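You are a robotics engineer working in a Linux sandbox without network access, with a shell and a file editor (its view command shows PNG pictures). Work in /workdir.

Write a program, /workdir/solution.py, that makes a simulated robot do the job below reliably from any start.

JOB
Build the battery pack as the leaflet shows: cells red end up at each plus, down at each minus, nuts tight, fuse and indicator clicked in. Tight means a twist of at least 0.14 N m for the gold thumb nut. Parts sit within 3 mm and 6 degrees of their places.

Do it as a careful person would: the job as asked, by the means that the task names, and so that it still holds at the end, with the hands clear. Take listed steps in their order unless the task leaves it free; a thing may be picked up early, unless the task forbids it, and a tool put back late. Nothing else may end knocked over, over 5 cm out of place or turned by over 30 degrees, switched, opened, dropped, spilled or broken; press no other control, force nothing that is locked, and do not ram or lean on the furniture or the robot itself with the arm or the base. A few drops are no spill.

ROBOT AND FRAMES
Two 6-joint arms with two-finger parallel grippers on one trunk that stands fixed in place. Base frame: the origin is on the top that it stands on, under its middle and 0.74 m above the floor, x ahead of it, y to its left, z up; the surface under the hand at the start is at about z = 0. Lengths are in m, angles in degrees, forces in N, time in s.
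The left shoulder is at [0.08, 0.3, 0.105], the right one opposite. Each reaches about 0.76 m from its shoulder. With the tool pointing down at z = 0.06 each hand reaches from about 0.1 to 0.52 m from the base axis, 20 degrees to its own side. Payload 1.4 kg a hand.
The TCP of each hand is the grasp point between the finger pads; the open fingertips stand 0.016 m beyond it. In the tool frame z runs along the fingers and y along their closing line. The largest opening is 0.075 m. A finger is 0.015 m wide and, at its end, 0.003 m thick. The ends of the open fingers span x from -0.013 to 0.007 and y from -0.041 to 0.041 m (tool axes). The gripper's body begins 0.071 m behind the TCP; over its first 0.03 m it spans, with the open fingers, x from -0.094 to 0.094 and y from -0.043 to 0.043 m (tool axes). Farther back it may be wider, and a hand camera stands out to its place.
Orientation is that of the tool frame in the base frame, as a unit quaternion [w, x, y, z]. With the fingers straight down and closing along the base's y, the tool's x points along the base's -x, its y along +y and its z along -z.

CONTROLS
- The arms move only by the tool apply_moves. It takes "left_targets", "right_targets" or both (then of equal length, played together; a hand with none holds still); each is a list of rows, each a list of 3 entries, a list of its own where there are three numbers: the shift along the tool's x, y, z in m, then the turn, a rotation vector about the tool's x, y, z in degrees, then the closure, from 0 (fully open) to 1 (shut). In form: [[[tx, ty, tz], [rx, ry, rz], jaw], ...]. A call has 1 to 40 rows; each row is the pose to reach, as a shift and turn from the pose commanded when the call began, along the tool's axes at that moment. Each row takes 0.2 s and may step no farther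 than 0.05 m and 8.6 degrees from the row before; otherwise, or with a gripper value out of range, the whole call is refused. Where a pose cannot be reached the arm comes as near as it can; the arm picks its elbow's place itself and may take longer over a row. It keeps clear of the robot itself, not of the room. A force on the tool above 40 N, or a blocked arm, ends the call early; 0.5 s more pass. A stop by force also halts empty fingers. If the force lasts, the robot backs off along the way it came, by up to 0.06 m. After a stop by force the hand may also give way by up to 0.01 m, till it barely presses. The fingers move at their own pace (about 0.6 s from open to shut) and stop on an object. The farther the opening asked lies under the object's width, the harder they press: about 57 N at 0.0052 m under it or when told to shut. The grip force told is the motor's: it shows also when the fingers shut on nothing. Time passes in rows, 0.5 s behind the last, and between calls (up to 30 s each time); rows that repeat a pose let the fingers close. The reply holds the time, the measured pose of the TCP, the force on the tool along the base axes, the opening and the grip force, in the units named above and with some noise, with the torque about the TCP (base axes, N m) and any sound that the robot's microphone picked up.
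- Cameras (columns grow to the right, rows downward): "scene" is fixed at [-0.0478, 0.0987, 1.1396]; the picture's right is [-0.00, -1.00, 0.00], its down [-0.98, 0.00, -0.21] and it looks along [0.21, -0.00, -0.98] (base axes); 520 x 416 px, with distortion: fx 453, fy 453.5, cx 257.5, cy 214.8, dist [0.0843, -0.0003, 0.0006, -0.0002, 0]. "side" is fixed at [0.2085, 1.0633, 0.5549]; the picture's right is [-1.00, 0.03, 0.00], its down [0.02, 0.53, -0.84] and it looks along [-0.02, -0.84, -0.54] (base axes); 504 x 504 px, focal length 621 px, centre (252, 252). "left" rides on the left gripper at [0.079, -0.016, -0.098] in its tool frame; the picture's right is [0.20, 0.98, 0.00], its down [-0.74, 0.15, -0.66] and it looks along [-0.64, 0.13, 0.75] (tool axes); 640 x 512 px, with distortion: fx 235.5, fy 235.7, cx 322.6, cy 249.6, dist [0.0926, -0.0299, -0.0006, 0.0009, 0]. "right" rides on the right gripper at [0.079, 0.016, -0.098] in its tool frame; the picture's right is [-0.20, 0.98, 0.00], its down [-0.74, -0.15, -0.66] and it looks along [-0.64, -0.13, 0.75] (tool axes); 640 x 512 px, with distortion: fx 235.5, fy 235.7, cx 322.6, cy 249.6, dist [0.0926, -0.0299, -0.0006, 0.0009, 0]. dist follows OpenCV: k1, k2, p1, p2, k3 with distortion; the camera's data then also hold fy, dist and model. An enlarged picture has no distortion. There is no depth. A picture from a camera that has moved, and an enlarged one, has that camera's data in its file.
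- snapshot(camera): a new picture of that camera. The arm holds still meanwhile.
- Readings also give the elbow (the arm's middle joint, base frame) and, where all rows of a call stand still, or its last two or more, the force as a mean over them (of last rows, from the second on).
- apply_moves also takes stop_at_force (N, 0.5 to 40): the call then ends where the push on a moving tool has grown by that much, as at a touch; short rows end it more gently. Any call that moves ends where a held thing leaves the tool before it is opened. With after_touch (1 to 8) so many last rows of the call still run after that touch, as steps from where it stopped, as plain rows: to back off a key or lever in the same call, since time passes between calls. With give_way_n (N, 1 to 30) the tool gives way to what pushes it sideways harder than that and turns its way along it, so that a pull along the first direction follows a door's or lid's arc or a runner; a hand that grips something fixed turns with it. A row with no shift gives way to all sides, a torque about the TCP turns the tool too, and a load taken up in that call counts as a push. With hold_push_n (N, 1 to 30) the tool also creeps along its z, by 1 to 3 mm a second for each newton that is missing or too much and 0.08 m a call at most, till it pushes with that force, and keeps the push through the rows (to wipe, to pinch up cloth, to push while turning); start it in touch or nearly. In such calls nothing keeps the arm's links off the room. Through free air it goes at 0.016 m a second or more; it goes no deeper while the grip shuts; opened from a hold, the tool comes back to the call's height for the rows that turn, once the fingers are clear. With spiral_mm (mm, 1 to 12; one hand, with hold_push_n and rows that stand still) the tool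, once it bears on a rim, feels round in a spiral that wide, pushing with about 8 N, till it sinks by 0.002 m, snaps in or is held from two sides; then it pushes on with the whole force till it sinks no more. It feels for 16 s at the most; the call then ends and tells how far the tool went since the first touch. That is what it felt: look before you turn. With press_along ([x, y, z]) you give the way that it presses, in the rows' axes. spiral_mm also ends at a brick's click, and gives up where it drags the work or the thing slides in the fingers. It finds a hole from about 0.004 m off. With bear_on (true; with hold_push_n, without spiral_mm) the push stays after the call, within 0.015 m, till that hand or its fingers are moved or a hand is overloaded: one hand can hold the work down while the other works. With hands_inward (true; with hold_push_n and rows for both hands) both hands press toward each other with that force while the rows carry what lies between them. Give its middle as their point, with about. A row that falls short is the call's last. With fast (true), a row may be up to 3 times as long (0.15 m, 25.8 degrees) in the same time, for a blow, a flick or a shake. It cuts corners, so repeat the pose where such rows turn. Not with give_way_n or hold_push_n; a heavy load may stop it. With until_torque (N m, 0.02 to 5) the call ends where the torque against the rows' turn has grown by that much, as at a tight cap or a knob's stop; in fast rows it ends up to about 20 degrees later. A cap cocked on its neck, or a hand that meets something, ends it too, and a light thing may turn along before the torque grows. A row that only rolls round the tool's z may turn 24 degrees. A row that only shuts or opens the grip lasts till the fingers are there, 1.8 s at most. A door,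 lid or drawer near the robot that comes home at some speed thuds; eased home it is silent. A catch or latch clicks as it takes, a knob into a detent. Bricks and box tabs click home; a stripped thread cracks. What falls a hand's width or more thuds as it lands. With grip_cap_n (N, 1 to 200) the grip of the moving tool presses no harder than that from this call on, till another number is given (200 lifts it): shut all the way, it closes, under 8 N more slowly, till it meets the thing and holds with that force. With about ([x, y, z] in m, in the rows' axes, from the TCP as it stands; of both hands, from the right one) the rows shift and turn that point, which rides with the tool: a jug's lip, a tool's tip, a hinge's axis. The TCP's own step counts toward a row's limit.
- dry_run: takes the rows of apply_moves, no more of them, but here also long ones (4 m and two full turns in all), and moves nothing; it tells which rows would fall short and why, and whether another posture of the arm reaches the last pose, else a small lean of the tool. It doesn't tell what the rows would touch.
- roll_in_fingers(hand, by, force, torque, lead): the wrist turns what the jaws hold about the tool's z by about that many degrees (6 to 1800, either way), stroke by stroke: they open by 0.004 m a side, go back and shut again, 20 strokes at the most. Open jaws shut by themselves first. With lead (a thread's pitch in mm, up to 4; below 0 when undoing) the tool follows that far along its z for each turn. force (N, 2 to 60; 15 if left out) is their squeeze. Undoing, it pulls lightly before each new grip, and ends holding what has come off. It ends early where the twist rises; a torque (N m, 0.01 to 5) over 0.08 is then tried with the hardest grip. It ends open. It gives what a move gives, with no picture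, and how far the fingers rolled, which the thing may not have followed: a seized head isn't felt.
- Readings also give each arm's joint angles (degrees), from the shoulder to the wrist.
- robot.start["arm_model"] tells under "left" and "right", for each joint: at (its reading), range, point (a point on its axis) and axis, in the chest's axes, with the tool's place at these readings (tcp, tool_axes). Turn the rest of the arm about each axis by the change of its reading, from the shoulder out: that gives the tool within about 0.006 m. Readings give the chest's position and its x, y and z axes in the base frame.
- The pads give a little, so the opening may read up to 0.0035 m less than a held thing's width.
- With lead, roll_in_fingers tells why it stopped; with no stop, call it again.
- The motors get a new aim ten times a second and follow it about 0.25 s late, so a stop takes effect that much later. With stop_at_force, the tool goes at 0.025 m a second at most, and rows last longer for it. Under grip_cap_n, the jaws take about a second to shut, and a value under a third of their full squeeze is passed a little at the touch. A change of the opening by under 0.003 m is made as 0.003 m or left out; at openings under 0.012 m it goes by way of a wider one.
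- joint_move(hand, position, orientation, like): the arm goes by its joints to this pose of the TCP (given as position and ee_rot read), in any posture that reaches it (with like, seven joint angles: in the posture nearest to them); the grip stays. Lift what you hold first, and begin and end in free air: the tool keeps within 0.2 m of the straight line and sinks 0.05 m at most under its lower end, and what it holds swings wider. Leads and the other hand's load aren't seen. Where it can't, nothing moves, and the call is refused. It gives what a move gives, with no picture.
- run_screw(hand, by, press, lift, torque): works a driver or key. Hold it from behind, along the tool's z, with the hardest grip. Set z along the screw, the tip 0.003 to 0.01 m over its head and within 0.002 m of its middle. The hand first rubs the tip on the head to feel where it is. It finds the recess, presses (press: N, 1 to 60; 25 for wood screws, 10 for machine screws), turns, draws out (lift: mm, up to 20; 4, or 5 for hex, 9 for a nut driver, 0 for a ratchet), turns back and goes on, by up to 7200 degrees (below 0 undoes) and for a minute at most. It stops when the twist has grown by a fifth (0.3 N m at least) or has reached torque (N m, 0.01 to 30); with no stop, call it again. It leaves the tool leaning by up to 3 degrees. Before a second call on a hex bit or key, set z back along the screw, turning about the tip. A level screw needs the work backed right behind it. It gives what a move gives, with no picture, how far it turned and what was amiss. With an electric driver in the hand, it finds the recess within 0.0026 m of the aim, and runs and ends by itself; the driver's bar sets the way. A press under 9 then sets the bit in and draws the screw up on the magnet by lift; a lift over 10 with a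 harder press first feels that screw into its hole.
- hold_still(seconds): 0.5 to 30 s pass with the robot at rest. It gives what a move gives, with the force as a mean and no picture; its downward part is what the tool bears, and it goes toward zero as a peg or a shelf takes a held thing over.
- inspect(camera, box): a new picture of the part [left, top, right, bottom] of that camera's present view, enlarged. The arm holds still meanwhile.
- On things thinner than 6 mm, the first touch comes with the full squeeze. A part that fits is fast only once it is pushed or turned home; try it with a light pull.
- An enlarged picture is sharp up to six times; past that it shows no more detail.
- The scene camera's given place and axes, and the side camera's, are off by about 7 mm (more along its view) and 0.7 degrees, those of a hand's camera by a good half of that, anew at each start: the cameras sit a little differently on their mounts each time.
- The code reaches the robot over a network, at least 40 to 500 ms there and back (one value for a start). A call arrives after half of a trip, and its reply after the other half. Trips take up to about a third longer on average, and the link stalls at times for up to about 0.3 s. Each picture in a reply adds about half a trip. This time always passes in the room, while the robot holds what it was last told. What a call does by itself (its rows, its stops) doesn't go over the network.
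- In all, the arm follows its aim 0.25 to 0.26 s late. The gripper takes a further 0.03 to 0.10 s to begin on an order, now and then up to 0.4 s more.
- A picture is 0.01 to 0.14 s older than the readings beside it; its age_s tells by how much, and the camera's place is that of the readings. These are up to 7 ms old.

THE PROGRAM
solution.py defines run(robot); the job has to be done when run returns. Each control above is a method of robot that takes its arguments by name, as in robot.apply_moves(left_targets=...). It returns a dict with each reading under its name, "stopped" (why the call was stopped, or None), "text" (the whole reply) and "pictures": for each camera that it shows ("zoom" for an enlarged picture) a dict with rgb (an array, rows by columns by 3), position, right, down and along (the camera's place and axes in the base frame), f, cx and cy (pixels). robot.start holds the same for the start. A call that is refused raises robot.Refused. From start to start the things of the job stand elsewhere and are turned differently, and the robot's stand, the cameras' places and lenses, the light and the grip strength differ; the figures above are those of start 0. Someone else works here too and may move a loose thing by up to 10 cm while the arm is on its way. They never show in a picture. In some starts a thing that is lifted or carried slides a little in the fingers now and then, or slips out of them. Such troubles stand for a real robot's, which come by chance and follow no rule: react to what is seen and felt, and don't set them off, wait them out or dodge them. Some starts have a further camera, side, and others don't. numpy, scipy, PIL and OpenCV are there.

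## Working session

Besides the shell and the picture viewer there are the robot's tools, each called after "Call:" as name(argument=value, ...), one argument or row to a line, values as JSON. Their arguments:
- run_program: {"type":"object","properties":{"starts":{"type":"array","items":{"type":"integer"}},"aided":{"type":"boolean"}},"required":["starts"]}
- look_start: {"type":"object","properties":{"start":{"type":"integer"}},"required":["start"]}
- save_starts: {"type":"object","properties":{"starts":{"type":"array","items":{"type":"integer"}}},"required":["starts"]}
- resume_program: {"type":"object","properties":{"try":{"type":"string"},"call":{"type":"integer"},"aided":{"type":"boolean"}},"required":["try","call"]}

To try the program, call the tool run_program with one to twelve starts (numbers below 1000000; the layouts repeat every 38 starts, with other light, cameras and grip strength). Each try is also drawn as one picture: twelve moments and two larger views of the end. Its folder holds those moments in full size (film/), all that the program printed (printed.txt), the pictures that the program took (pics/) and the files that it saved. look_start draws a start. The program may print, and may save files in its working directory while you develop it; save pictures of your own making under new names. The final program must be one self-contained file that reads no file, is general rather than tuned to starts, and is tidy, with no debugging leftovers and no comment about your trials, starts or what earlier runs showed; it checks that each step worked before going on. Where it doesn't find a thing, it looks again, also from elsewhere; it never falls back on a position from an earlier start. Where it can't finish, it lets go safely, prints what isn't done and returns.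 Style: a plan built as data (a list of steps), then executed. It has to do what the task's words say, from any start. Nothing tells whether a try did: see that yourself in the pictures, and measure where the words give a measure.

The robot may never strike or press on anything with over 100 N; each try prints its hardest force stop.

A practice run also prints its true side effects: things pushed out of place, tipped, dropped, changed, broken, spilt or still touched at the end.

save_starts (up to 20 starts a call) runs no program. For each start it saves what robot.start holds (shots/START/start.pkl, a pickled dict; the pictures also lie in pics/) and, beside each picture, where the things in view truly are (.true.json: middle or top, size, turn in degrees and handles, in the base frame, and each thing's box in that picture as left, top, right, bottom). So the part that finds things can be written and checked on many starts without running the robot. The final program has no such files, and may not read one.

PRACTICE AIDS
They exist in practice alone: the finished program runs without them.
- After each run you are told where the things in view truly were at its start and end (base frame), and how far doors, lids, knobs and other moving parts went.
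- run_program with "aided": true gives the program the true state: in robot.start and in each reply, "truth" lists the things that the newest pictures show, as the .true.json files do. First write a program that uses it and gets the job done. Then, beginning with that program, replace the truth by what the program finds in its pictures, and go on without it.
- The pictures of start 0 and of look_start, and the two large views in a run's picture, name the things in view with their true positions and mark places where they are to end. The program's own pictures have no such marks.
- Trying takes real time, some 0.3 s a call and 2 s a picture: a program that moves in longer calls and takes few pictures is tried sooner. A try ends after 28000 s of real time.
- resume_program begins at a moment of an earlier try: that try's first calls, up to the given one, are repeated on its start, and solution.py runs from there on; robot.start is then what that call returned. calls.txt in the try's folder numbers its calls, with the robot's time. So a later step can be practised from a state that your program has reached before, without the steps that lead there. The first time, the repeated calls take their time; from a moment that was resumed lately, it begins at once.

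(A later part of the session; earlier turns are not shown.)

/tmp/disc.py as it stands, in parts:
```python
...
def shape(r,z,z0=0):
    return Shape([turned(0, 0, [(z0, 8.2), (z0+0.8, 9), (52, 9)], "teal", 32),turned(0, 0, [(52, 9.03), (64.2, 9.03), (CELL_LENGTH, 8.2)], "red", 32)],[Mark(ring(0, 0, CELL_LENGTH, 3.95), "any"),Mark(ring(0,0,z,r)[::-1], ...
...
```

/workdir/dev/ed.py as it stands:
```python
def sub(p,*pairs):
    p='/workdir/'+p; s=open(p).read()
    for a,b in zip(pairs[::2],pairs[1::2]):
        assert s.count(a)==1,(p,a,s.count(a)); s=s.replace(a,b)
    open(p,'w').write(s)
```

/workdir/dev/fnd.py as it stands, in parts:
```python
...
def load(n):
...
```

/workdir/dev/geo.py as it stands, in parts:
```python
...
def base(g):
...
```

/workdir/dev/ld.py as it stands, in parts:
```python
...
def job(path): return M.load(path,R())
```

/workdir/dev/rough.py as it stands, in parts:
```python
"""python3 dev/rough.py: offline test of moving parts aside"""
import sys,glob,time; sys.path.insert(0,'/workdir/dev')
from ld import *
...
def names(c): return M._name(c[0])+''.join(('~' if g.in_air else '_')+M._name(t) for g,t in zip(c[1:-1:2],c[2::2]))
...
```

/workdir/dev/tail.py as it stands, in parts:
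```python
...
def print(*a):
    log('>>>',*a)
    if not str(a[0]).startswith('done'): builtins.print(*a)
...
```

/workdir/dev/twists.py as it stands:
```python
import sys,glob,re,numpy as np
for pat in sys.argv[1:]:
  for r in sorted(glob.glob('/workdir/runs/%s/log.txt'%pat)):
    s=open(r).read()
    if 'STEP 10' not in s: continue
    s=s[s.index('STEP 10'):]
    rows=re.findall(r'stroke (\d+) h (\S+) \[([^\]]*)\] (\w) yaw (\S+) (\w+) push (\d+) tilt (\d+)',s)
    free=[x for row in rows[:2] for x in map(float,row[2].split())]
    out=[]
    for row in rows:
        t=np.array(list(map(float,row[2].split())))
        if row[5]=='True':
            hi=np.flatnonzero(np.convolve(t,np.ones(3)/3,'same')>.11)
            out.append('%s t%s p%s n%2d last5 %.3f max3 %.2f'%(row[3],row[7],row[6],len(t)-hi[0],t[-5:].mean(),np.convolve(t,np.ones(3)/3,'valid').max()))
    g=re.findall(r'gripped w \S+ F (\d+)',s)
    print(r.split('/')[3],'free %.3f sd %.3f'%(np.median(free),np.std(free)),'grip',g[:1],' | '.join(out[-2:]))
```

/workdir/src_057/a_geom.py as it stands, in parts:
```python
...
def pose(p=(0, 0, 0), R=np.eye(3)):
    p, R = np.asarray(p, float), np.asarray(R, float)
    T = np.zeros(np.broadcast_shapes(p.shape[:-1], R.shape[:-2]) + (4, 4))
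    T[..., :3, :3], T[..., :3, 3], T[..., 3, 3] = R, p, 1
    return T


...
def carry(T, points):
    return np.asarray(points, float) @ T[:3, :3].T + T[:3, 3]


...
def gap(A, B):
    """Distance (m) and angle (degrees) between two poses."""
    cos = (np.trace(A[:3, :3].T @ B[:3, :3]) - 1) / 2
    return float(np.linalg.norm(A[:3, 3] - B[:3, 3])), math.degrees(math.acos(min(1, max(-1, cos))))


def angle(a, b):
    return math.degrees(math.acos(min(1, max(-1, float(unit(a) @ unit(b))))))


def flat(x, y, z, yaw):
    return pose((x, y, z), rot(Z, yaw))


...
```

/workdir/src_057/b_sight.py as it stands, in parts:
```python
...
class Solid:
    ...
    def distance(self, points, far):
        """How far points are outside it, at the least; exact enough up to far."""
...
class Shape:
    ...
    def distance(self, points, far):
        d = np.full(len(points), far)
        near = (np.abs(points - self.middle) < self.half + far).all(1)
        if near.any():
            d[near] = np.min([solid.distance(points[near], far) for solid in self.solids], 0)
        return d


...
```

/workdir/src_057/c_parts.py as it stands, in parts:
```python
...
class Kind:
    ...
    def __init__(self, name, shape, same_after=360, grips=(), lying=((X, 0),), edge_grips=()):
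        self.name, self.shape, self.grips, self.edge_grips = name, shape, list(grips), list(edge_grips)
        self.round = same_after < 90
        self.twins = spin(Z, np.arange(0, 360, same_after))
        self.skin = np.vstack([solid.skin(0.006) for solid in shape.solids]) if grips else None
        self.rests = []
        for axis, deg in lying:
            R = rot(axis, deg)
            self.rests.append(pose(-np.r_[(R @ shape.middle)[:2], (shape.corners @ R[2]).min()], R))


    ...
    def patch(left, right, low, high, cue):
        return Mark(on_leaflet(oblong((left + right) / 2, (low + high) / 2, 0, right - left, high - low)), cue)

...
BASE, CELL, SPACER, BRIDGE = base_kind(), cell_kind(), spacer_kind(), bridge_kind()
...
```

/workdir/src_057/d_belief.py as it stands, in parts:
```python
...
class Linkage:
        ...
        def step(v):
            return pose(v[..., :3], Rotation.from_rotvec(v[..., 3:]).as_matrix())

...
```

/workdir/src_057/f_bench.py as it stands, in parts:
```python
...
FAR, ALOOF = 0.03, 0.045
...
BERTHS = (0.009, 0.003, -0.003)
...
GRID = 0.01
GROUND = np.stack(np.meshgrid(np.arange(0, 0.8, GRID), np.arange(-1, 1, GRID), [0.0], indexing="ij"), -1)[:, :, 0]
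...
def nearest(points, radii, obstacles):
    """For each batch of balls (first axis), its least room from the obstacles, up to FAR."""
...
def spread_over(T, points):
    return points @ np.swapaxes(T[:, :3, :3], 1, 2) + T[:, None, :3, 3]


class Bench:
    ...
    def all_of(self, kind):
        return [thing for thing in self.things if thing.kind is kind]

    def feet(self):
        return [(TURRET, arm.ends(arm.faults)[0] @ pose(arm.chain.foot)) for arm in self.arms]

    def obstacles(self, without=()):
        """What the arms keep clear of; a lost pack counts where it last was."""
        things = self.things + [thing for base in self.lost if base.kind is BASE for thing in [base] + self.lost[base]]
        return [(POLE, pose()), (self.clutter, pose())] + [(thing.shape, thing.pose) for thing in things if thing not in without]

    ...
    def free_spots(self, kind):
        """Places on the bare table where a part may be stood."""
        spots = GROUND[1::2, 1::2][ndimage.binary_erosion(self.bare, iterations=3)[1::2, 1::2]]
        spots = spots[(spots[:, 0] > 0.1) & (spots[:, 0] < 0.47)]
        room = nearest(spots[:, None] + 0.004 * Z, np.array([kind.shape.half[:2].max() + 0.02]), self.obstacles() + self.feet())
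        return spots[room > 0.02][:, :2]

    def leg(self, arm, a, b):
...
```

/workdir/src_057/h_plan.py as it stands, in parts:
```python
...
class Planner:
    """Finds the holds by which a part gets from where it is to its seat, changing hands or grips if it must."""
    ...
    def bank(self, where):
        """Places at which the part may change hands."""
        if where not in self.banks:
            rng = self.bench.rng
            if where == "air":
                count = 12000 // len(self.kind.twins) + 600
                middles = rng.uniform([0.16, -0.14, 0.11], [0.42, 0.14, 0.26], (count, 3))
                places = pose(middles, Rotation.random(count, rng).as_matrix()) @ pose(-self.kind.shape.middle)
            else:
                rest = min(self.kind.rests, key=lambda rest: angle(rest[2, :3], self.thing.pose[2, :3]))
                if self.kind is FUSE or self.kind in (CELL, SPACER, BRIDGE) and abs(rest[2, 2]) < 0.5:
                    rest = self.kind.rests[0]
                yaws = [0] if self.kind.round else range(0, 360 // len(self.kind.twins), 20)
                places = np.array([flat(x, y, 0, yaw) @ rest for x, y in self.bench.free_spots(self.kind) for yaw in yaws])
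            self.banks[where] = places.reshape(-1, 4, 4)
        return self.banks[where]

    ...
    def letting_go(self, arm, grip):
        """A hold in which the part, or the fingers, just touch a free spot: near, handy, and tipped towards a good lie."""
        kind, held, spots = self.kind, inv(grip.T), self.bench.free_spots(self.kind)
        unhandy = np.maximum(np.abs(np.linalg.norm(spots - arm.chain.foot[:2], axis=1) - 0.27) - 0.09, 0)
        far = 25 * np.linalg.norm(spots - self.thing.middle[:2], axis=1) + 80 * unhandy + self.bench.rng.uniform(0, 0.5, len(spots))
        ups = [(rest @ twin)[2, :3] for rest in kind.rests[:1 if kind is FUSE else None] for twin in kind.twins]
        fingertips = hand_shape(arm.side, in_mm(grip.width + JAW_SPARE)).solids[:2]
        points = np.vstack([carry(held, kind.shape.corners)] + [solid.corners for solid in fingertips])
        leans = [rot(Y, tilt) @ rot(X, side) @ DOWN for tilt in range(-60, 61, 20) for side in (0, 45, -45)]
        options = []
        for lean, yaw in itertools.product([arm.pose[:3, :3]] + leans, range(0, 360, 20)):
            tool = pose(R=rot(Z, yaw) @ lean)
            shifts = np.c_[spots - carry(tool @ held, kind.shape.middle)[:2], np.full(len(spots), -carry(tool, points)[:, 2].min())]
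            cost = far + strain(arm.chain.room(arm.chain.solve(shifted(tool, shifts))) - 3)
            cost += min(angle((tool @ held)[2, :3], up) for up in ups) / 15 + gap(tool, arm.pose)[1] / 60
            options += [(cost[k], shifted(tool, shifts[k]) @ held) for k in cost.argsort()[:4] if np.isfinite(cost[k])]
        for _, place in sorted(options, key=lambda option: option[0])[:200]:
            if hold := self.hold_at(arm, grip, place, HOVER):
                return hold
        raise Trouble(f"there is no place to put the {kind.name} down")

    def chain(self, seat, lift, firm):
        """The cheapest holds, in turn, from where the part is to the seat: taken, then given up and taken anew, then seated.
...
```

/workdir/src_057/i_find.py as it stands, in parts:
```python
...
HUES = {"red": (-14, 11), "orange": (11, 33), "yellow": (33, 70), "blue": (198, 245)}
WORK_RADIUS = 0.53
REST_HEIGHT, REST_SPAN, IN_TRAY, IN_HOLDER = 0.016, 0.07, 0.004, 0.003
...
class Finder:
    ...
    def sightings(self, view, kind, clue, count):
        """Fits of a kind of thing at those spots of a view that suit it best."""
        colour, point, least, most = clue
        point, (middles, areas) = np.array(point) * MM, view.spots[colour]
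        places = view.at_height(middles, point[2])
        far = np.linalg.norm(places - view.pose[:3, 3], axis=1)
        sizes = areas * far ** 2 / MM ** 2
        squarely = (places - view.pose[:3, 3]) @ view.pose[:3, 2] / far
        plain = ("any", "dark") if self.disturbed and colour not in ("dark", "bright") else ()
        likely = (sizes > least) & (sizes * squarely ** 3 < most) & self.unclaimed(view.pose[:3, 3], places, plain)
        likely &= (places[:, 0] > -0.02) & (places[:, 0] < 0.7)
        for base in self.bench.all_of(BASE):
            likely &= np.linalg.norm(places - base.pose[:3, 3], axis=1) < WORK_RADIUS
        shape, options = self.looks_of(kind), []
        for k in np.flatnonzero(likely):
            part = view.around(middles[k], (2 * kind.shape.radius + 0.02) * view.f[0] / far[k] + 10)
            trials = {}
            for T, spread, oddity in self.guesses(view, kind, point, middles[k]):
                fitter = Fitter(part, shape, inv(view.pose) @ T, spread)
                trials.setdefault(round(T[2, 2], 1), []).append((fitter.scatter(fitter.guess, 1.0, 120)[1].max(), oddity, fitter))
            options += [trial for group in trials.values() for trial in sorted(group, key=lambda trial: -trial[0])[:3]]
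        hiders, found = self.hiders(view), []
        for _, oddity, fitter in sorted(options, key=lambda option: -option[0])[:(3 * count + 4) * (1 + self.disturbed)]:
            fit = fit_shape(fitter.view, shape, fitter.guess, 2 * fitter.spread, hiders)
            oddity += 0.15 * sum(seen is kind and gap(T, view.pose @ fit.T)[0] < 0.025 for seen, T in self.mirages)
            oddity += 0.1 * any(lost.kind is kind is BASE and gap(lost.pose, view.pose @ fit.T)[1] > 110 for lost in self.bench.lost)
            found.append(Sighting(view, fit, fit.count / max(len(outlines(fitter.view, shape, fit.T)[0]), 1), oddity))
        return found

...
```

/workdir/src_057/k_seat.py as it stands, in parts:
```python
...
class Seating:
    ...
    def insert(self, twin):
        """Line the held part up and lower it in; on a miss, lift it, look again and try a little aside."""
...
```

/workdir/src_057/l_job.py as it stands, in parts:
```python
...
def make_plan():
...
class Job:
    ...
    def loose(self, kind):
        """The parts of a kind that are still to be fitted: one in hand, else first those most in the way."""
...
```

```bash
cd /workdir; cat > /tmp/pall.py <<'E'
import sys,glob,time; sys.path.insert(0,'/workdir/dev')
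from rough import *
k=int(sys.argv[1]); part=int(sys.argv[2])
files=sorted(glob.glob('/workdir/runs/05[3-7]_*/s%d_*.pkl'%k))
seen=set()
for f in files[::-1][part::2]:
    run=f.split('/')[3]; n=int(run.split('start')[1])
    try: j=job(f)
    except Exception as e: print(run,'load',e); continue
    patch(j); b=j.bench; step=make_plan()[k]; b.misgivings=[]
    try: th=j.loose(step.kind)[0]
    except Trouble: continue
    t=time.time(); c=None
    for b.berth in BERTHS:
        p=Planner(b,th)
        try: c=p.chain(b.all_of(step.on)[0].pose@step.seat,step.clear,step.firm); break
        except Trouble as e: err=e
    if not c: print(run,n%38,'FAIL',err,flush=True); continue
    if len(c)>2 and not all(h.in_air for h in c[1:-1:2]):
        print(run,n%38,'berth',b.berth,names(c),'%.1f'%p.total,p.tried,'%.0fs'%(time.time()-t),'bank',len(p.bank('table')),[(h.place[:2,3]*1000).round().tolist() for h in c[1:-1:2] if not h.in_air],flush=True)
E
(OMP_NUM_THREADS=1 python3 /tmp/pall.py 7 0 > /tmp/o0 & OMP_NUM_THREADS=1 python3 /tmp/pall.py 7 1 > /tmp/o1; wait); sort /tmp/o0 /tmp/o1
cat > /tmp/e.py <<'E'
import sys; sys.path.insert(0,'/workdir/dev')
from ed import sub
sub('src/f_bench.py','''        """Places on the bare table where a part may be stood."""
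        spots = GROUND[1::2, 1::2][ndimage.binary_erosion(self.bare, iterations=3)[1::2, 1::2]]
        spots = spots[(spots[:, 0] > 0.1) & (spots[:, 0] < 0.47)]
        room = nearest(spots[:, None] + 0.004 * Z, np.array([kind.shape.half[:2].max() + 0.02]), self.obstacles() + self.feet())
        return spots[room > 0.02][:, :2]
''','''        """Places on the bare table where the middle of a part may be."""
        spots = GROUND[1::2, 1::2][ndimage.binary_erosion(self.bare, iterations=3)[1::2, 1::2]]
        spots = spots[(spots[:, 0] > 0.1) & (spots[:, 0] < 0.47)]
        return spots[self.vacant(spots[:, None] + 0.004 * Z, kind)][:, :2]

    def vacant(self, spines, kind):
        """Whether a part would be well apart from everything, for each row of points along its length."""
        return nearest(spines, np.array([kind.girth + 0.02]), self.obstacles() + self.feet()) > 0.02
''')
sub('src/c_parts.py','''        self.rests = []
''','''        _, self.girth, length = np.sort(shape.half)
        self.spine = shape.middle + np.outer(np.linspace(-1, 1, 5) * (length - self.girth), np.eye(3)[shape.half.argmax()])
        self.rests = []
''')
sub('src/h_plan.py','''                places = np.array([flat(x, y, 0, yaw) @ rest for x, y in self.bench.free_spots(self.kind) for yaw in yaws])
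            self.banks[where] = places.reshape(-1, 4, 4)
''','''                places = np.reshape([flat(x, y, 0, yaw) @ rest for x, y in self.bench.free_spots(self.kind) for yaw in yaws], (-1, 4, 4))
                places = places[self.bench.vacant(spread_over(places, self.kind.spine), self.kind)]
            self.banks[where] = places
''','''            cost += min(angle((tool @ held)[2, :3], up) for up in ups) / 15 + gap(tool, arm.pose)[1] / 60
''','''            cost += min(angle((tool @ held)[2, :3], up) for up in ups) / 15 + gap(tool, arm.pose)[1] / 60
            cost[~self.bench.vacant(carry(tool @ held, kind.spine) + shifts[:, None], kind)] = np.inf
''')
sub('src/i_find.py','''        for base in self.bench.all_of(BASE):
            likely &= np.linalg.norm(places - base.pose[:3, 3], axis=1) < WORK_RADIUS
''','''        for base in self.bench.all_of(BASE):
            haunts = [(base, WORK_RADIUS)] + [(thing, STRAYING) for thing in self.bench.lost if thing.kind is kind]
            likely &= np.any([np.linalg.norm((places - thing.middle)[:, :2], axis=1) < far for thing, far in haunts], 0)
''','WORK_RADIUS = 0.53','WORK_RADIUS, STRAYING = 0.53, 0.3')
E
python3 /tmp/e.py; grep -n "far\b" src/i_find.py; python3 dev/build.py; (OMP_NUM_THREADS=1 python3 /tmp/pall.py 7 0 > /tmp/o0 & OMP_NUM_THREADS=1 python3 /tmp/pall.py 7 1 > /tmp/o1; wait); echo; sort /tmp/o0 /tmp/o1
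```

```text
056_start147 33 berth 0.009 L+30@0_L+0@0 12.3 350 24s bank 630 [[210.0, 70.0]]
057_start155 3 FAIL no way was found to bring the bridge to its seat
057_start182 30 berth 0.009 L+45@73_L-15@44 18.8 885 22s bank 18 [[230.0, 150.0]]
158:        free, far = np.ones(len(places), bool), np.linalg.norm(places - eye, axis=1)
163:                free &= ~(hit & ((first < 1 + 0.015 / far) & (solid.cue not in plain) | (thing.kind is LEAFLET)))
171:        far = np.linalg.norm(places - view.pose[:3, 3], axis=1)
172:        sizes = areas * far ** 2 / MM ** 2
173:        squarely = (places - view.pose[:3, 3]) @ view.pose[:3, 2] / far
179:            likely &= np.any([np.linalg.norm((places - thing.middle)[:, :2], axis=1) < far for thing, far in haunts], 0)
182:            part = view.around(middles[k], (2 * kind.shape.radius + 0.02) * view.f[0] / far[k] + 10)
3109 lines

056_start147 33 berth 0.009 L+30@0_L+0@0 12.3 350 37s bank 1768 [[210.0, 70.0]]
057_start155 3 berth 0.009 L+30@0_L+0@0 12.3 568 58s bank 1092 [[170.0, 170.0]]
057_start182 30 berth 0.009 L+45@73_L-15@24 17.2 422 21s bank 1014 [[450.0, 90.0]]
```

```bash
cd /workdir; cat > /tmp/e.py <<'E'
import sys; sys.path.insert(0,'/workdir/dev')
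from ed import sub
sub('src/i_find.py','''            haunts = [(base, WORK_RADIUS)] + [(thing, STRAYING) for thing in self.bench.lost if thing.kind is kind]
            likely &= np.any([np.linalg.norm((places - thing.middle)[:, :2], axis=1) < far for thing, far in haunts], 0)
''','''            strayed = self.disturbed & (self.bench.clutter.distance(places * [1, 1, 0], FAR) > 0)
            likely &= strayed | (np.linalg.norm(places - base.pose[:3, 3], axis=1) < WORK_RADIUS)
''','WORK_RADIUS, STRAYING = 0.53, 0.3','WORK_RADIUS = 0.53')
E
python3 /tmp/e.py; python3 dev/build.py; cat > /tmp/cl.py <<'E'
import sys,glob,time; sys.path.insert(0,'/workdir/dev')
from rough import *
ims=[]
for f in ['/workdir/runs/057_start155/s7_362.pkl','/workdir/runs/057_start182/s7_370.pkl']+glob.glob('/workdir/runs/057_start17[05]/s7_*.pkl'):
    j=job(f); b=j.bench
    occ=b.clutter.field[:,:,0]<0
    im=np.full(occ.shape+(3,),160,np.uint8); im[b.bare]=(255,255,255); im[occ]=(0,0,200)
    for t in b.things:
        for p in carry(t.pose,t.shape.corners):
            i,k=int(p[0]/GRID+.5),int((p[1]+1)/GRID+.5)
            if 0<=i<80 and 0<=k<200: im[i,k]=(200,100,0)
    ims.append(cv2.resize(im[::-1,::-1],None,fx=4,fy=4,interpolation=cv2.INTER_NEAREST))
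cv2.imwrite('/workdir/view/cl.png',np.vstack([np.hstack(ims[:2]),np.hstack(ims[2:])]))
E
OMP_NUM_THREADS=1 python3 /tmp/cl.py; for s in 170 173 175 172; do echo == $s; grep -v "^ *\(find\|creep\|pack\)" runs/057_start$s/printed.txt | grep -v "^done" | head -12; done; python3 dev/twists.py '057_*' | head -30
```

```text
3109 lines
== 170
indicator clicked in: the indicator has not clicked in
END calls 1330 t 1785.0 real 2546
== 173
cell red end up at plus 2: the right arm was stopped: stopped in row 11 (right hand): the held thing left the tool; the commanded pose is now the measured one
nut 2 on its stud: the right arm was stopped: stopped in row 4 (right hand): the held thing left the tool; the commanded pose is now the measured one
fuse clicked in: the fingers shut to 0 mm on the fuse
fuse clicked in: the left arm was stopped: row 2 (row 2: the arm would meet the robot's body; short by 0.005 m and 0.0 degrees)
fuse clicked in: the fuse was moved to where it can be gripped
indicator clicked in: the indicator has not clicked in
END calls 1477 t 1679.8 real 2686
== 175
fuse clicked in: the fuse was moved to where it can be gripped
indicator clicked in: the indicator has not clicked in
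END calls 1406 t 1743.1 real 2630
== 172
nut 2 on its stud: the nut is not where it was
nut 2 on its stud: the right arm was stopped: row 1 (row 1: the arm would meet the other arm; short by 0.001 m and 16.0 degrees)
nut 2 on its stud: the nut is not on its stud
END calls 1475 t 1837.0 real 2684
057_start161 free 0.050 sd 0.062 grip ['15'] l t10 p0 n13 last5 0.312 max3 0.43 | l t0 p10 n 9 last5 0.288 max3 0.32
057_start164 free 0.035 sd 0.023 grip ['58'] r t0 p0 n21 last5 0.282 max3 0.31 | r t0 p0 n11 last5 0.302 max3 0.36
057_start165 free 0.030 sd 0.036 grip ['58'] r t20 p0 n16 last5 0.328 max3 0.35 | l t0 p0 n11 last5 0.220 max3 0.24
057_start169 free 0.030 sd 0.033 grip ['56'] l t0 p0 n 8 last5 0.270 max3 0.27 | l t0 p0 n21 last5 0.240 max3 0.25
057_start170 free 0.000 sd 0.021 grip ['58'] l t10 p0 n 7 last5 0.252 max3 0.27 | l t0 p0 n23 last5 0.246 max3 0.25
057_start172 free 0.010 sd 0.029 grip ['52'] l t0 p0 n14 last5 0.242 max3 0.26 | l t20 p0 n 9 last5 0.294 max3 0.34
057_start173 free 0.040 sd 0.023 grip ['13'] l t0 p0 n10 last5 0.324 max3 0.34 | l t0 p10 n16 last5 0.368 max3 0.39
057_start175 free 0.050 sd 0.030 grip ['14'] r t0 p0 n11 last5 0.260 max3 0.27 | l t10 p0 n28 last5 0.280 max3 0.29
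057_start177 free 0.030 sd 0.019 grip ['53'] l t0 p0 n 9 last5 0.326 max3 0.37 | r t0 p10 n13 last5 0.274 max3 0.29
057_start183 free 0.020 sd 0.026 grip ['56'] l t0 p0 n 7 last5 0.278 max3 0.28 | r t0 p10 n21 last5 0.266 max3 0.27
```

View /workdir/view/cl.png

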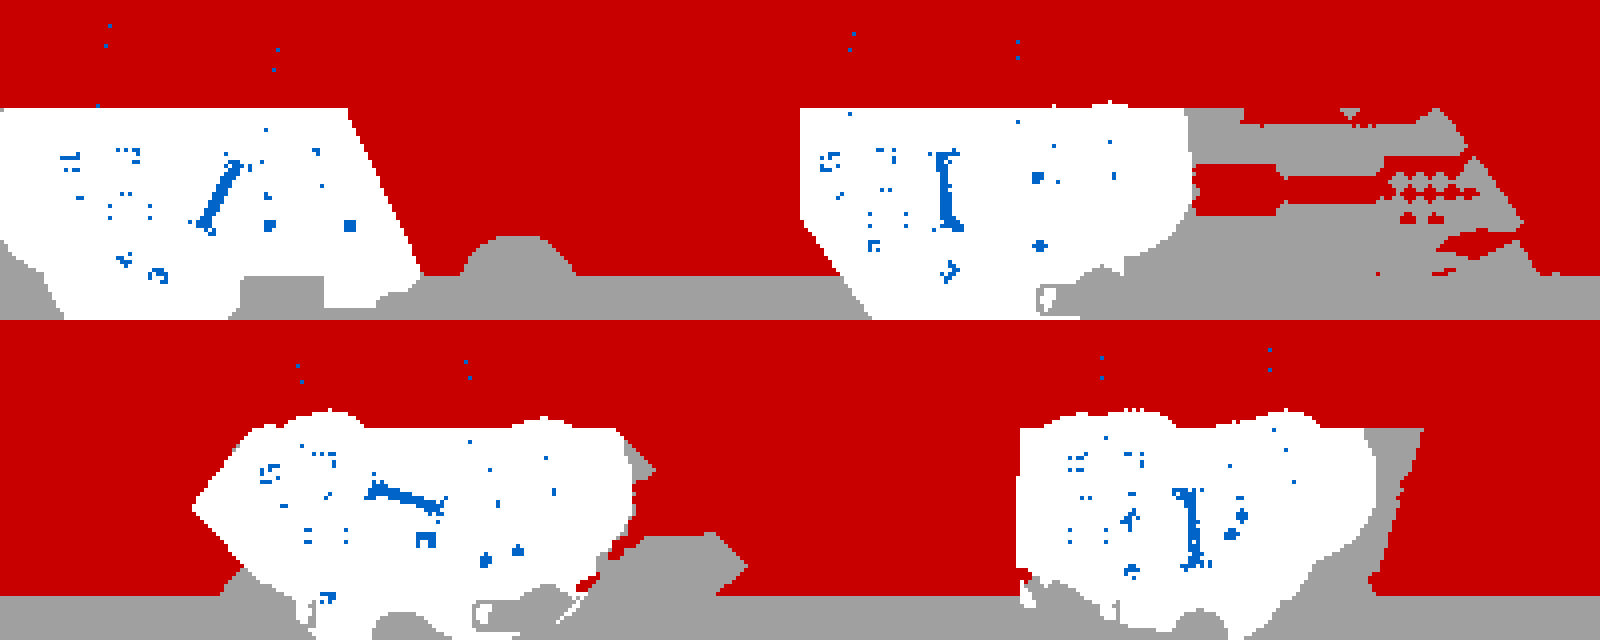

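```bash
cd /workdir; for s in 170 173 175; do echo == $s; grep -v "find\|creep\| pack" runs/057_start$s/log.txt | grep -B28 -A22 "has not clicked" | cut -c1-170 | grep -v "fit base\|fit cell\|fit spacer\|fit nut\|fit fuse\|fit bridge" | head -60; done
```

```text
== 170
c1256 t1670 STEP 12 indicator clicked in real 2407
c1261 t1679   found ['indicator'] missing []
c1261 t1679   plan indicator [304.66 168.74  -1.06] L+0@13  1.0 1s
c1264 t1686     look l ind 0.98/224 d2.5 a0.4
c1265 t1686     look l ind 0.98/225 d0.1 a0.0
c1268 t1690     look l ind 0.97/222 d0.2 a0.0
c1273 t1697     gripped w 35.0 F 58
c1275 t1699     look l ind 0.99/164 d1.2 a0.6
c1275 t1699   plan indicator [303.2  171.6   30.95] L+0@10  2.8 0s
c1278 t1705     look l ind 0.90/163 d0.0 a0.1
c1279 t1705     look l ind 0.90/113 d0.0 a0.0; bas 0.89/430 d0.3 a0.0; bri 0.98/182 d0.2 a0.1; fus 0.76/33 d0.2 a0.1
c1285 t1712     look l ind 0.88/148 d0.0 a0.1; bas 0.85/455 d0.4 a0.1; bri 0.98/181 d0.1 a0.0; fus 0.76/46 d0.1 a0.0
c1285 t1712     doubt 12.8 0.29 F [ 0.6  0.2 -0.2]
c1291 t1720     look l ind 0.89/147 d0.0 a0.0; bas 0.91/378 d0.6 a0.1; bri 0.97/167 d0.1 a0.0; fus 0.80/49 d0.1 a0.0
c1291 t1720     seen 3.0 0.27 F [ 1.6 -1.3  0.2]
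c1292 t1723     press 2.9 6.00 F [-1.   0.1  4. ]
c1293 t1725     press 4.1 10.00 F [-0.4  1.4 11. ]
c1294 t1726     press 4.3 13.00 F [ 0.9 -0.4 15.5]
c1295 t1728     press 4.4 16.00 F [ 0.1 -1.5 15.5]
c1296 t1729     press 4.8 19.00 F [ 0.9 -1.4 19.2]
c1297 t1730     press 5.4 22.00 F [ 0.1 -1.2 22.7]
c1298 t1732     press 5.8 25.00 F [-0.6 -0.8 23.7]
c1299 t1733     press 7.3 28.00 F [-0.2  0.3 28. ]
c1300 t1735     press 9.9 31.00 F [ 0.3 -0.9 29.3]
c1302 t1739     look l ind 0.86/115 d0.1 a0.1; bas 0.84/438 d0.4 a0.1; bri 0.98/161 d0.1 a0.0; fus 0.78/49 d0.1 a0.1
c1302 t1739     firm 0.7 0.68 F [-1.8  0.5  2.7]
c1305 t1744     look l ind 0.89/203 d0.4 a0.1; bas 0.90/462 d0.4 a0.1; bri 0.99/161 d0.1 a0.0; fus 0.80/49 d0.1 a0.1
c1305 t1744     home 1.4 0.16 F [ 0.   2.2 -0.6]
c1305 t1744 >>> indicator clicked in: the indicator has not clicked in
c1312 t1755     look l ind 0.88/98 d0.5 a0.1; bas 1.00/185 d0.4 a0.1; bri 0.94/172 d0.2 a0.0; fus 0.67/30 d0.7 a0.3
c1317 t1764     press 0.6 6.00 F [0.5 0.3 6.8]
c1318 t1765     press 1.1 10.00 F [-0.7  0.6  9.4]
c1319 t1767     press 1.8 13.00 F [-0.1 -0.1 12.9]
c1320 t1769    !! apply_moves {'heard': 'snap'} None
c1320 t1769     press 2.9 16.00 F [ 0.1  0.5 15.8]
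c1324 t1775     look l ind 0.92/109 d0.2 a0.2; bas 0.99/186 d0.5 a0.1; bri 0.95/172 d0.1 a0.0; fus 0.00/0 d0.0 a0.0
c1324 t1775     home -0.0 0.10 F [-1.1 -0.7 -0.4]
c1324 t1775 >>> done: indicator clicked in
c1330 t1785 END real 2546
== 173
c1397 t1572     look r fus 0.99/61 d1.5 a0.2; bas 0.99/198 d0.4 a0.1; bri 0.97/219 d0.4 a0.1; nut 0.91/39 d0.1 a0.0
c1397 t1572     home 0.1 0.08 F [0.1 0.9 0.4]
c1397 t1572 >>> done: fuse clicked in
c1397 t1572 STEP 12 indicator clicked in real 2537
c1404 t1582   found ['indicator'] missing []
c1404 t1582   plan indicator [ 92.69 145.85  -1.34] L+30@14  4.8 2s
c1409 t1593     look l ind 0.98/225 d3.7 a0.4
c1410 t1593     look l ind 0.98/225 d0.0 a0.3
c1413 t1595     look l ind 0.98/225 d0.6 a0.2
c1417 t1599     gripped w 35.1 F 54
c1419 t1601     look l ind 0.98/189 d0.4 a2.0
c1419 t1601   plan indicator [ 93.99 143.46  29.14] L+32@13  6.4 0s
c1424 t1613     look l ind 0.99/190 d0.2 a0.1
c1425 t1613     look l ind 0.98/130 d0.1 a0.2; bas 1.00/263 d0.6 a0.1; bri 0.99/187 d0.1 a0.0; fus 0.76/30 d0.1 a0.1
c1429 t1616     look l ind 0.91/155 d0.0 a0.0; bas 1.00/294 d0.2 a0.0; bri 1.00/155 d0.1 a0.0; fus 0.95/26 d0.0 a0.1
c1429 t1616     doubt 14.8 0.24 F [ 0.2 -1.3  0.8]
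c1437 t1624     look l ind 0.96/153 d0.0 a0.1; bas 1.00/292 d0.2 a0.0; bri 1.00/155 d0.1 a0.0; fus 0.99/19 d0.0 a0.0
c1437 t1624     seen 4.4 0.24 F [-3.4 -0.7  6.1]
c1438 t1626     press 4.6 6.00 F [-0.4  0.8  4.4]
c1439 t1628     press 5.9 10.00 F [-1.  -0.4 11.8]
c1440 t1630     press 6.4 13.00 F [-1.4 -0.7 15.7]
c1441 t1631     press 6.8 16.00 F [-1.9  0.  17.1]
c1442 t1632     press 9.0 19.00 F [-2.4 -0.3 18. ]
c1443 t1634     press 11.9 22.00 F [-1.2 -1.1 21.9]
c1445 t1639     look l ind 0.94/152 d0.0 a0.0; bas 1.00/294 d1.0 a0.1; bri 1.00/158 d0.3 a0.1; fus 0.98/30 d0.1 a0.1
c1445 t1639     firm 1.2 0.68 F [-4.7  0.3  7. ]
c1448 t1643     look l ind 1.00/183 d0.6 a0.3; bas 1.00/288 d0.6 a0.1; bri 1.00/178 d0.1 a0.0; fus 0.95/18 d0.0 a0.0
c1448 t1643     home 1.6 0.36 F [-0.3 -0.5 -0.9]
c1448 t1643 >>> indicator clicked in: the indicator has not clicked in
c1455 t1650     look l ind 0.93/145 d0.8 a0.1; bas 0.93/407 d0.1 a0.1; bri 0.98/163 d0.1 a0.0; fus 0.00/0 d0.0 a0.0
c1461 t1658     press 0.2 6.00 F [-0.2 -0.5  6.1]
c1462 t1659     press 0.7 10.00 F [ 0.9 -0.3 10.6]
c1463 t1661     press 1.1 13.00 F [ 0.6 -1.  14.7]
c1464 t1662     press 1.2 16.00 F [ 0.2 -0.6 14.3]
c1465 t1663    !! apply_moves {'heard': 'snap'} None
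c1465 t1663     press 2.8 19.00 F [ 1.3 -0.7 18.9]
c1469 t1669     look l ind 0.95/145 d0.3 a0.3; bas 0.93/408 d0.2 a0.0; bri 0.98/171 d0.0 a0.0; fus 0.00/0 d0.0 a0.0
c1469 t1669     home -0.1 0.21 F [ 0.1  0.  -1. ]
c1469 t1669 >>> done: indicator clicked in
c1477 t1680 END real 2686
== 175
c1333 t1642 >>> done: fuse clicked in
c1333 t1642 STEP 12 indicator clicked in real 2493
c1338 t1649   found ['indicator'] missing []
c1338 t1649   plan indicator [247.75 -73.99  -1.17] R+0@13  1.6 1s
c1341 t1655     look r ind 0.98/224 d1.3 a0.4
c1344 t1657     look r ind 0.97/221 d0.2 a0.1
c1349 t1664     gripped w 34.8 F 57
c1351 t1666     look r ind 0.96/175 d0.8 a0.6
c1351 t1666   plan indicator [248.85 -75.14  28.42] R-1@11  2.8 0s
c1354 t1669     look r ind 0.95/175 d0.2 a0.2
c1355 t1669     look r ind 0.89/111 d0.0 a0.1; bas 0.92/413 d0.4 a0.0; bri 1.00/187 d0.2 a0.1; fus 0.87/35 d0.3 a0.1
c1361 t1675     look r ind 0.96/157 d0.1 a0.1; bas 0.86/156 d0.4 a0.1; bri 1.00/166 d0.3 a0.1; fus 0.99/27 d0.1 a0.0
c1361 t1675     doubt 12.7 0.30 F [-1.  -0.8 -0.7]
c1365 t1680     look r ind 0.95/121 d0.1 a0.0; bas 0.84/175 d0.3 a0.0; bri 0.99/171 d0.3 a0.1; fus 1.00/25 d0.0 a0.0
c1365 t1680     seen 0.9 0.54 F [1.9 1.2 2.9]
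c1366 t1683     press 1.3 6.00 F [1.4 0.3 7.8]
c1367 t1685     press 1.8 10.00 F [ 0.  -0.3 10. ]
c1368 t1686     press 2.2 13.00 F [-0.8  0.3 11.3]
c1369 t1688     press 2.7 16.00 F [-0.2  0.6 15.9]
c1370 t1689     press 3.0 19.00 F [-0.4 -0.4 18.6]
c1371 t1691     press 3.5 22.00 F [ 0.2 -0.3 21.4]
c1372 t1692     press 4.5 25.00 F [-1.8 -1.2 26.9]
c1373 t1693     press 6.0 28.00 F [-0.6 -1.6 26.3]
c1374 t1695     press 9.4 31.00 F [-0.5 -1.  30.6]
c1376 t1700     look r ind 0.93/119 d0.0 a0.1; bas 0.66/303 d1.0 a0.1; bri 1.00/168 d0.3 a0.1; fus 1.00/25 d0.1 a0.0
c1376 t1700     firm 0.8 0.45 F [-0.6 -0.7  3.8]
c1379 t1705     look r ind 0.96/149 d0.8 a0.0; bas 0.73/286 d0.3 a0.1; bri 1.00/175 d0.1 a0.0; fus 1.00/24 d0.0 a0.0
c1379 t1705     home 1.5 0.35 F [1.1 0.6 0.5]
c1379 t1705 >>> indicator clicked in: the indicator has not clicked in
c1386 t1713     look r ind 0.97/194 d0.9 a0.1; bas 0.98/211 d0.3 a0.1; bri 1.00/176 d0.3 a0.1; fus 0.94/45 d0.1 a0.1
c1393 t1723     press 1.7 6.00 F [0.  0.4 6.7]
c1394 t1725     press 2.6 10.00 F [-0.2 -1.3  9.3]
c1395 t1726     press 3.0 13.00 F [ 0.  -0.8 12. ]
c1396 t1728    !! apply_moves {'heard': 'snap'} None
c1396 t1728     press 4.8 16.00 F [-0.4 -0.7 16.9]
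c1400 t1734     look r ind 0.97/151 d0.7 a0.2; bas 0.97/224 d0.4 a0.1; bri 1.00/184 d0.1 a0.0; fus 0.95/40 d0.0 a0.0
c1400 t1734     home -0.1 0.30 F [ 0.8  0.3 -0.8]
c1400 t1734 >>> done: indicator clicked in
c1406 t1743 END real 2630
```

```bash
cd /workdir; python3 - <<'E'
import json,glob
used=[0,1,3,4,6,7,8,10,11,13,14,15,16,17,19,21,22,23,24,25,30,31,33,35,40,43,47,49,50,51,53,54,55,56,58,59,61,64,65,66,67,70,72,74,75,76,78,81,85,88,94,115,118,120,121,122,124,128,133,136,138,147,149,155,161,164,165,169,170,172,173,175,177,182,183]
rec=[115,118,120,121,122,124,128,133,136,138,147,149,155,161,164,165,169,170,172,173,175,177,182,183]
for s in range(38):
    f=glob.glob('shots/%d/**/*scene*.true.json'%s,recursive=True)
    d=json.load(open(f[0]))
    d=d if isinstance(d,list) else d.get('things',d)
    b=[t for t in d if 'base' in t.get('name','')] if isinstance(d,list) else [v for k,v in d.items() if 'base' in k]
    t=b[0] if b else {}
    print(s,{k:v for k,v in t.items() if k in('middle','top','turn','turn_deg')},'runs',sum(u%38==s for u in used),'recent',sum(u%38==s for u in rec))
E
```

```text
0 {} runs 2 recent 0
1 {} runs 2 recent 1
2 {} runs 2 recent 0
3 {} runs 2 recent 1
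4 {} runs 2 recent 1
5 {} runs 2 recent 0
6 {} runs 2 recent 1
7 {} runs 2 recent 1
8 {} runs 2 recent 1
9 {} runs 3 recent 1
10 {} runs 2 recent 1
11 {} runs 2 recent 0
12 {} runs 3 recent 1
13 {} runs 3 recent 1
14 {} runs 2 recent 1
15 {} runs 2 recent 0
16 {} runs 2 recent 0
17 {} runs 3 recent 1
18 {} runs 3 recent 1
19 {} runs 2 recent 1
20 {} runs 2 recent 1
21 {} runs 3 recent 1
22 {} runs 2 recent 1
23 {} runs 3 recent 1
24 {} runs 2 recent 1
25 {} runs 2 recent 1
26 {} runs 1 recent 0
27 {} runs 1 recent 0
28 {} runs 1 recent 0
29 {} runs 1 recent 0
30 {} runs 2 recent 1
31 {} runs 2 recent 1
32 {} runs 1 recent 0
33 {} runs 2 recent 1
34 {} runs 1 recent 0
35 {} runs 2 recent 1
36 {} runs 1 recent 0
37 {} runs 1 recent 0
```

```bash
cd /workdir; rm -rf src_058; cp -r src src_058; python3 dev/build.py; df -h /workdir | tail -1
```

```text
3109 lines
/dev/vda        252G   40G   42G  49% /
```

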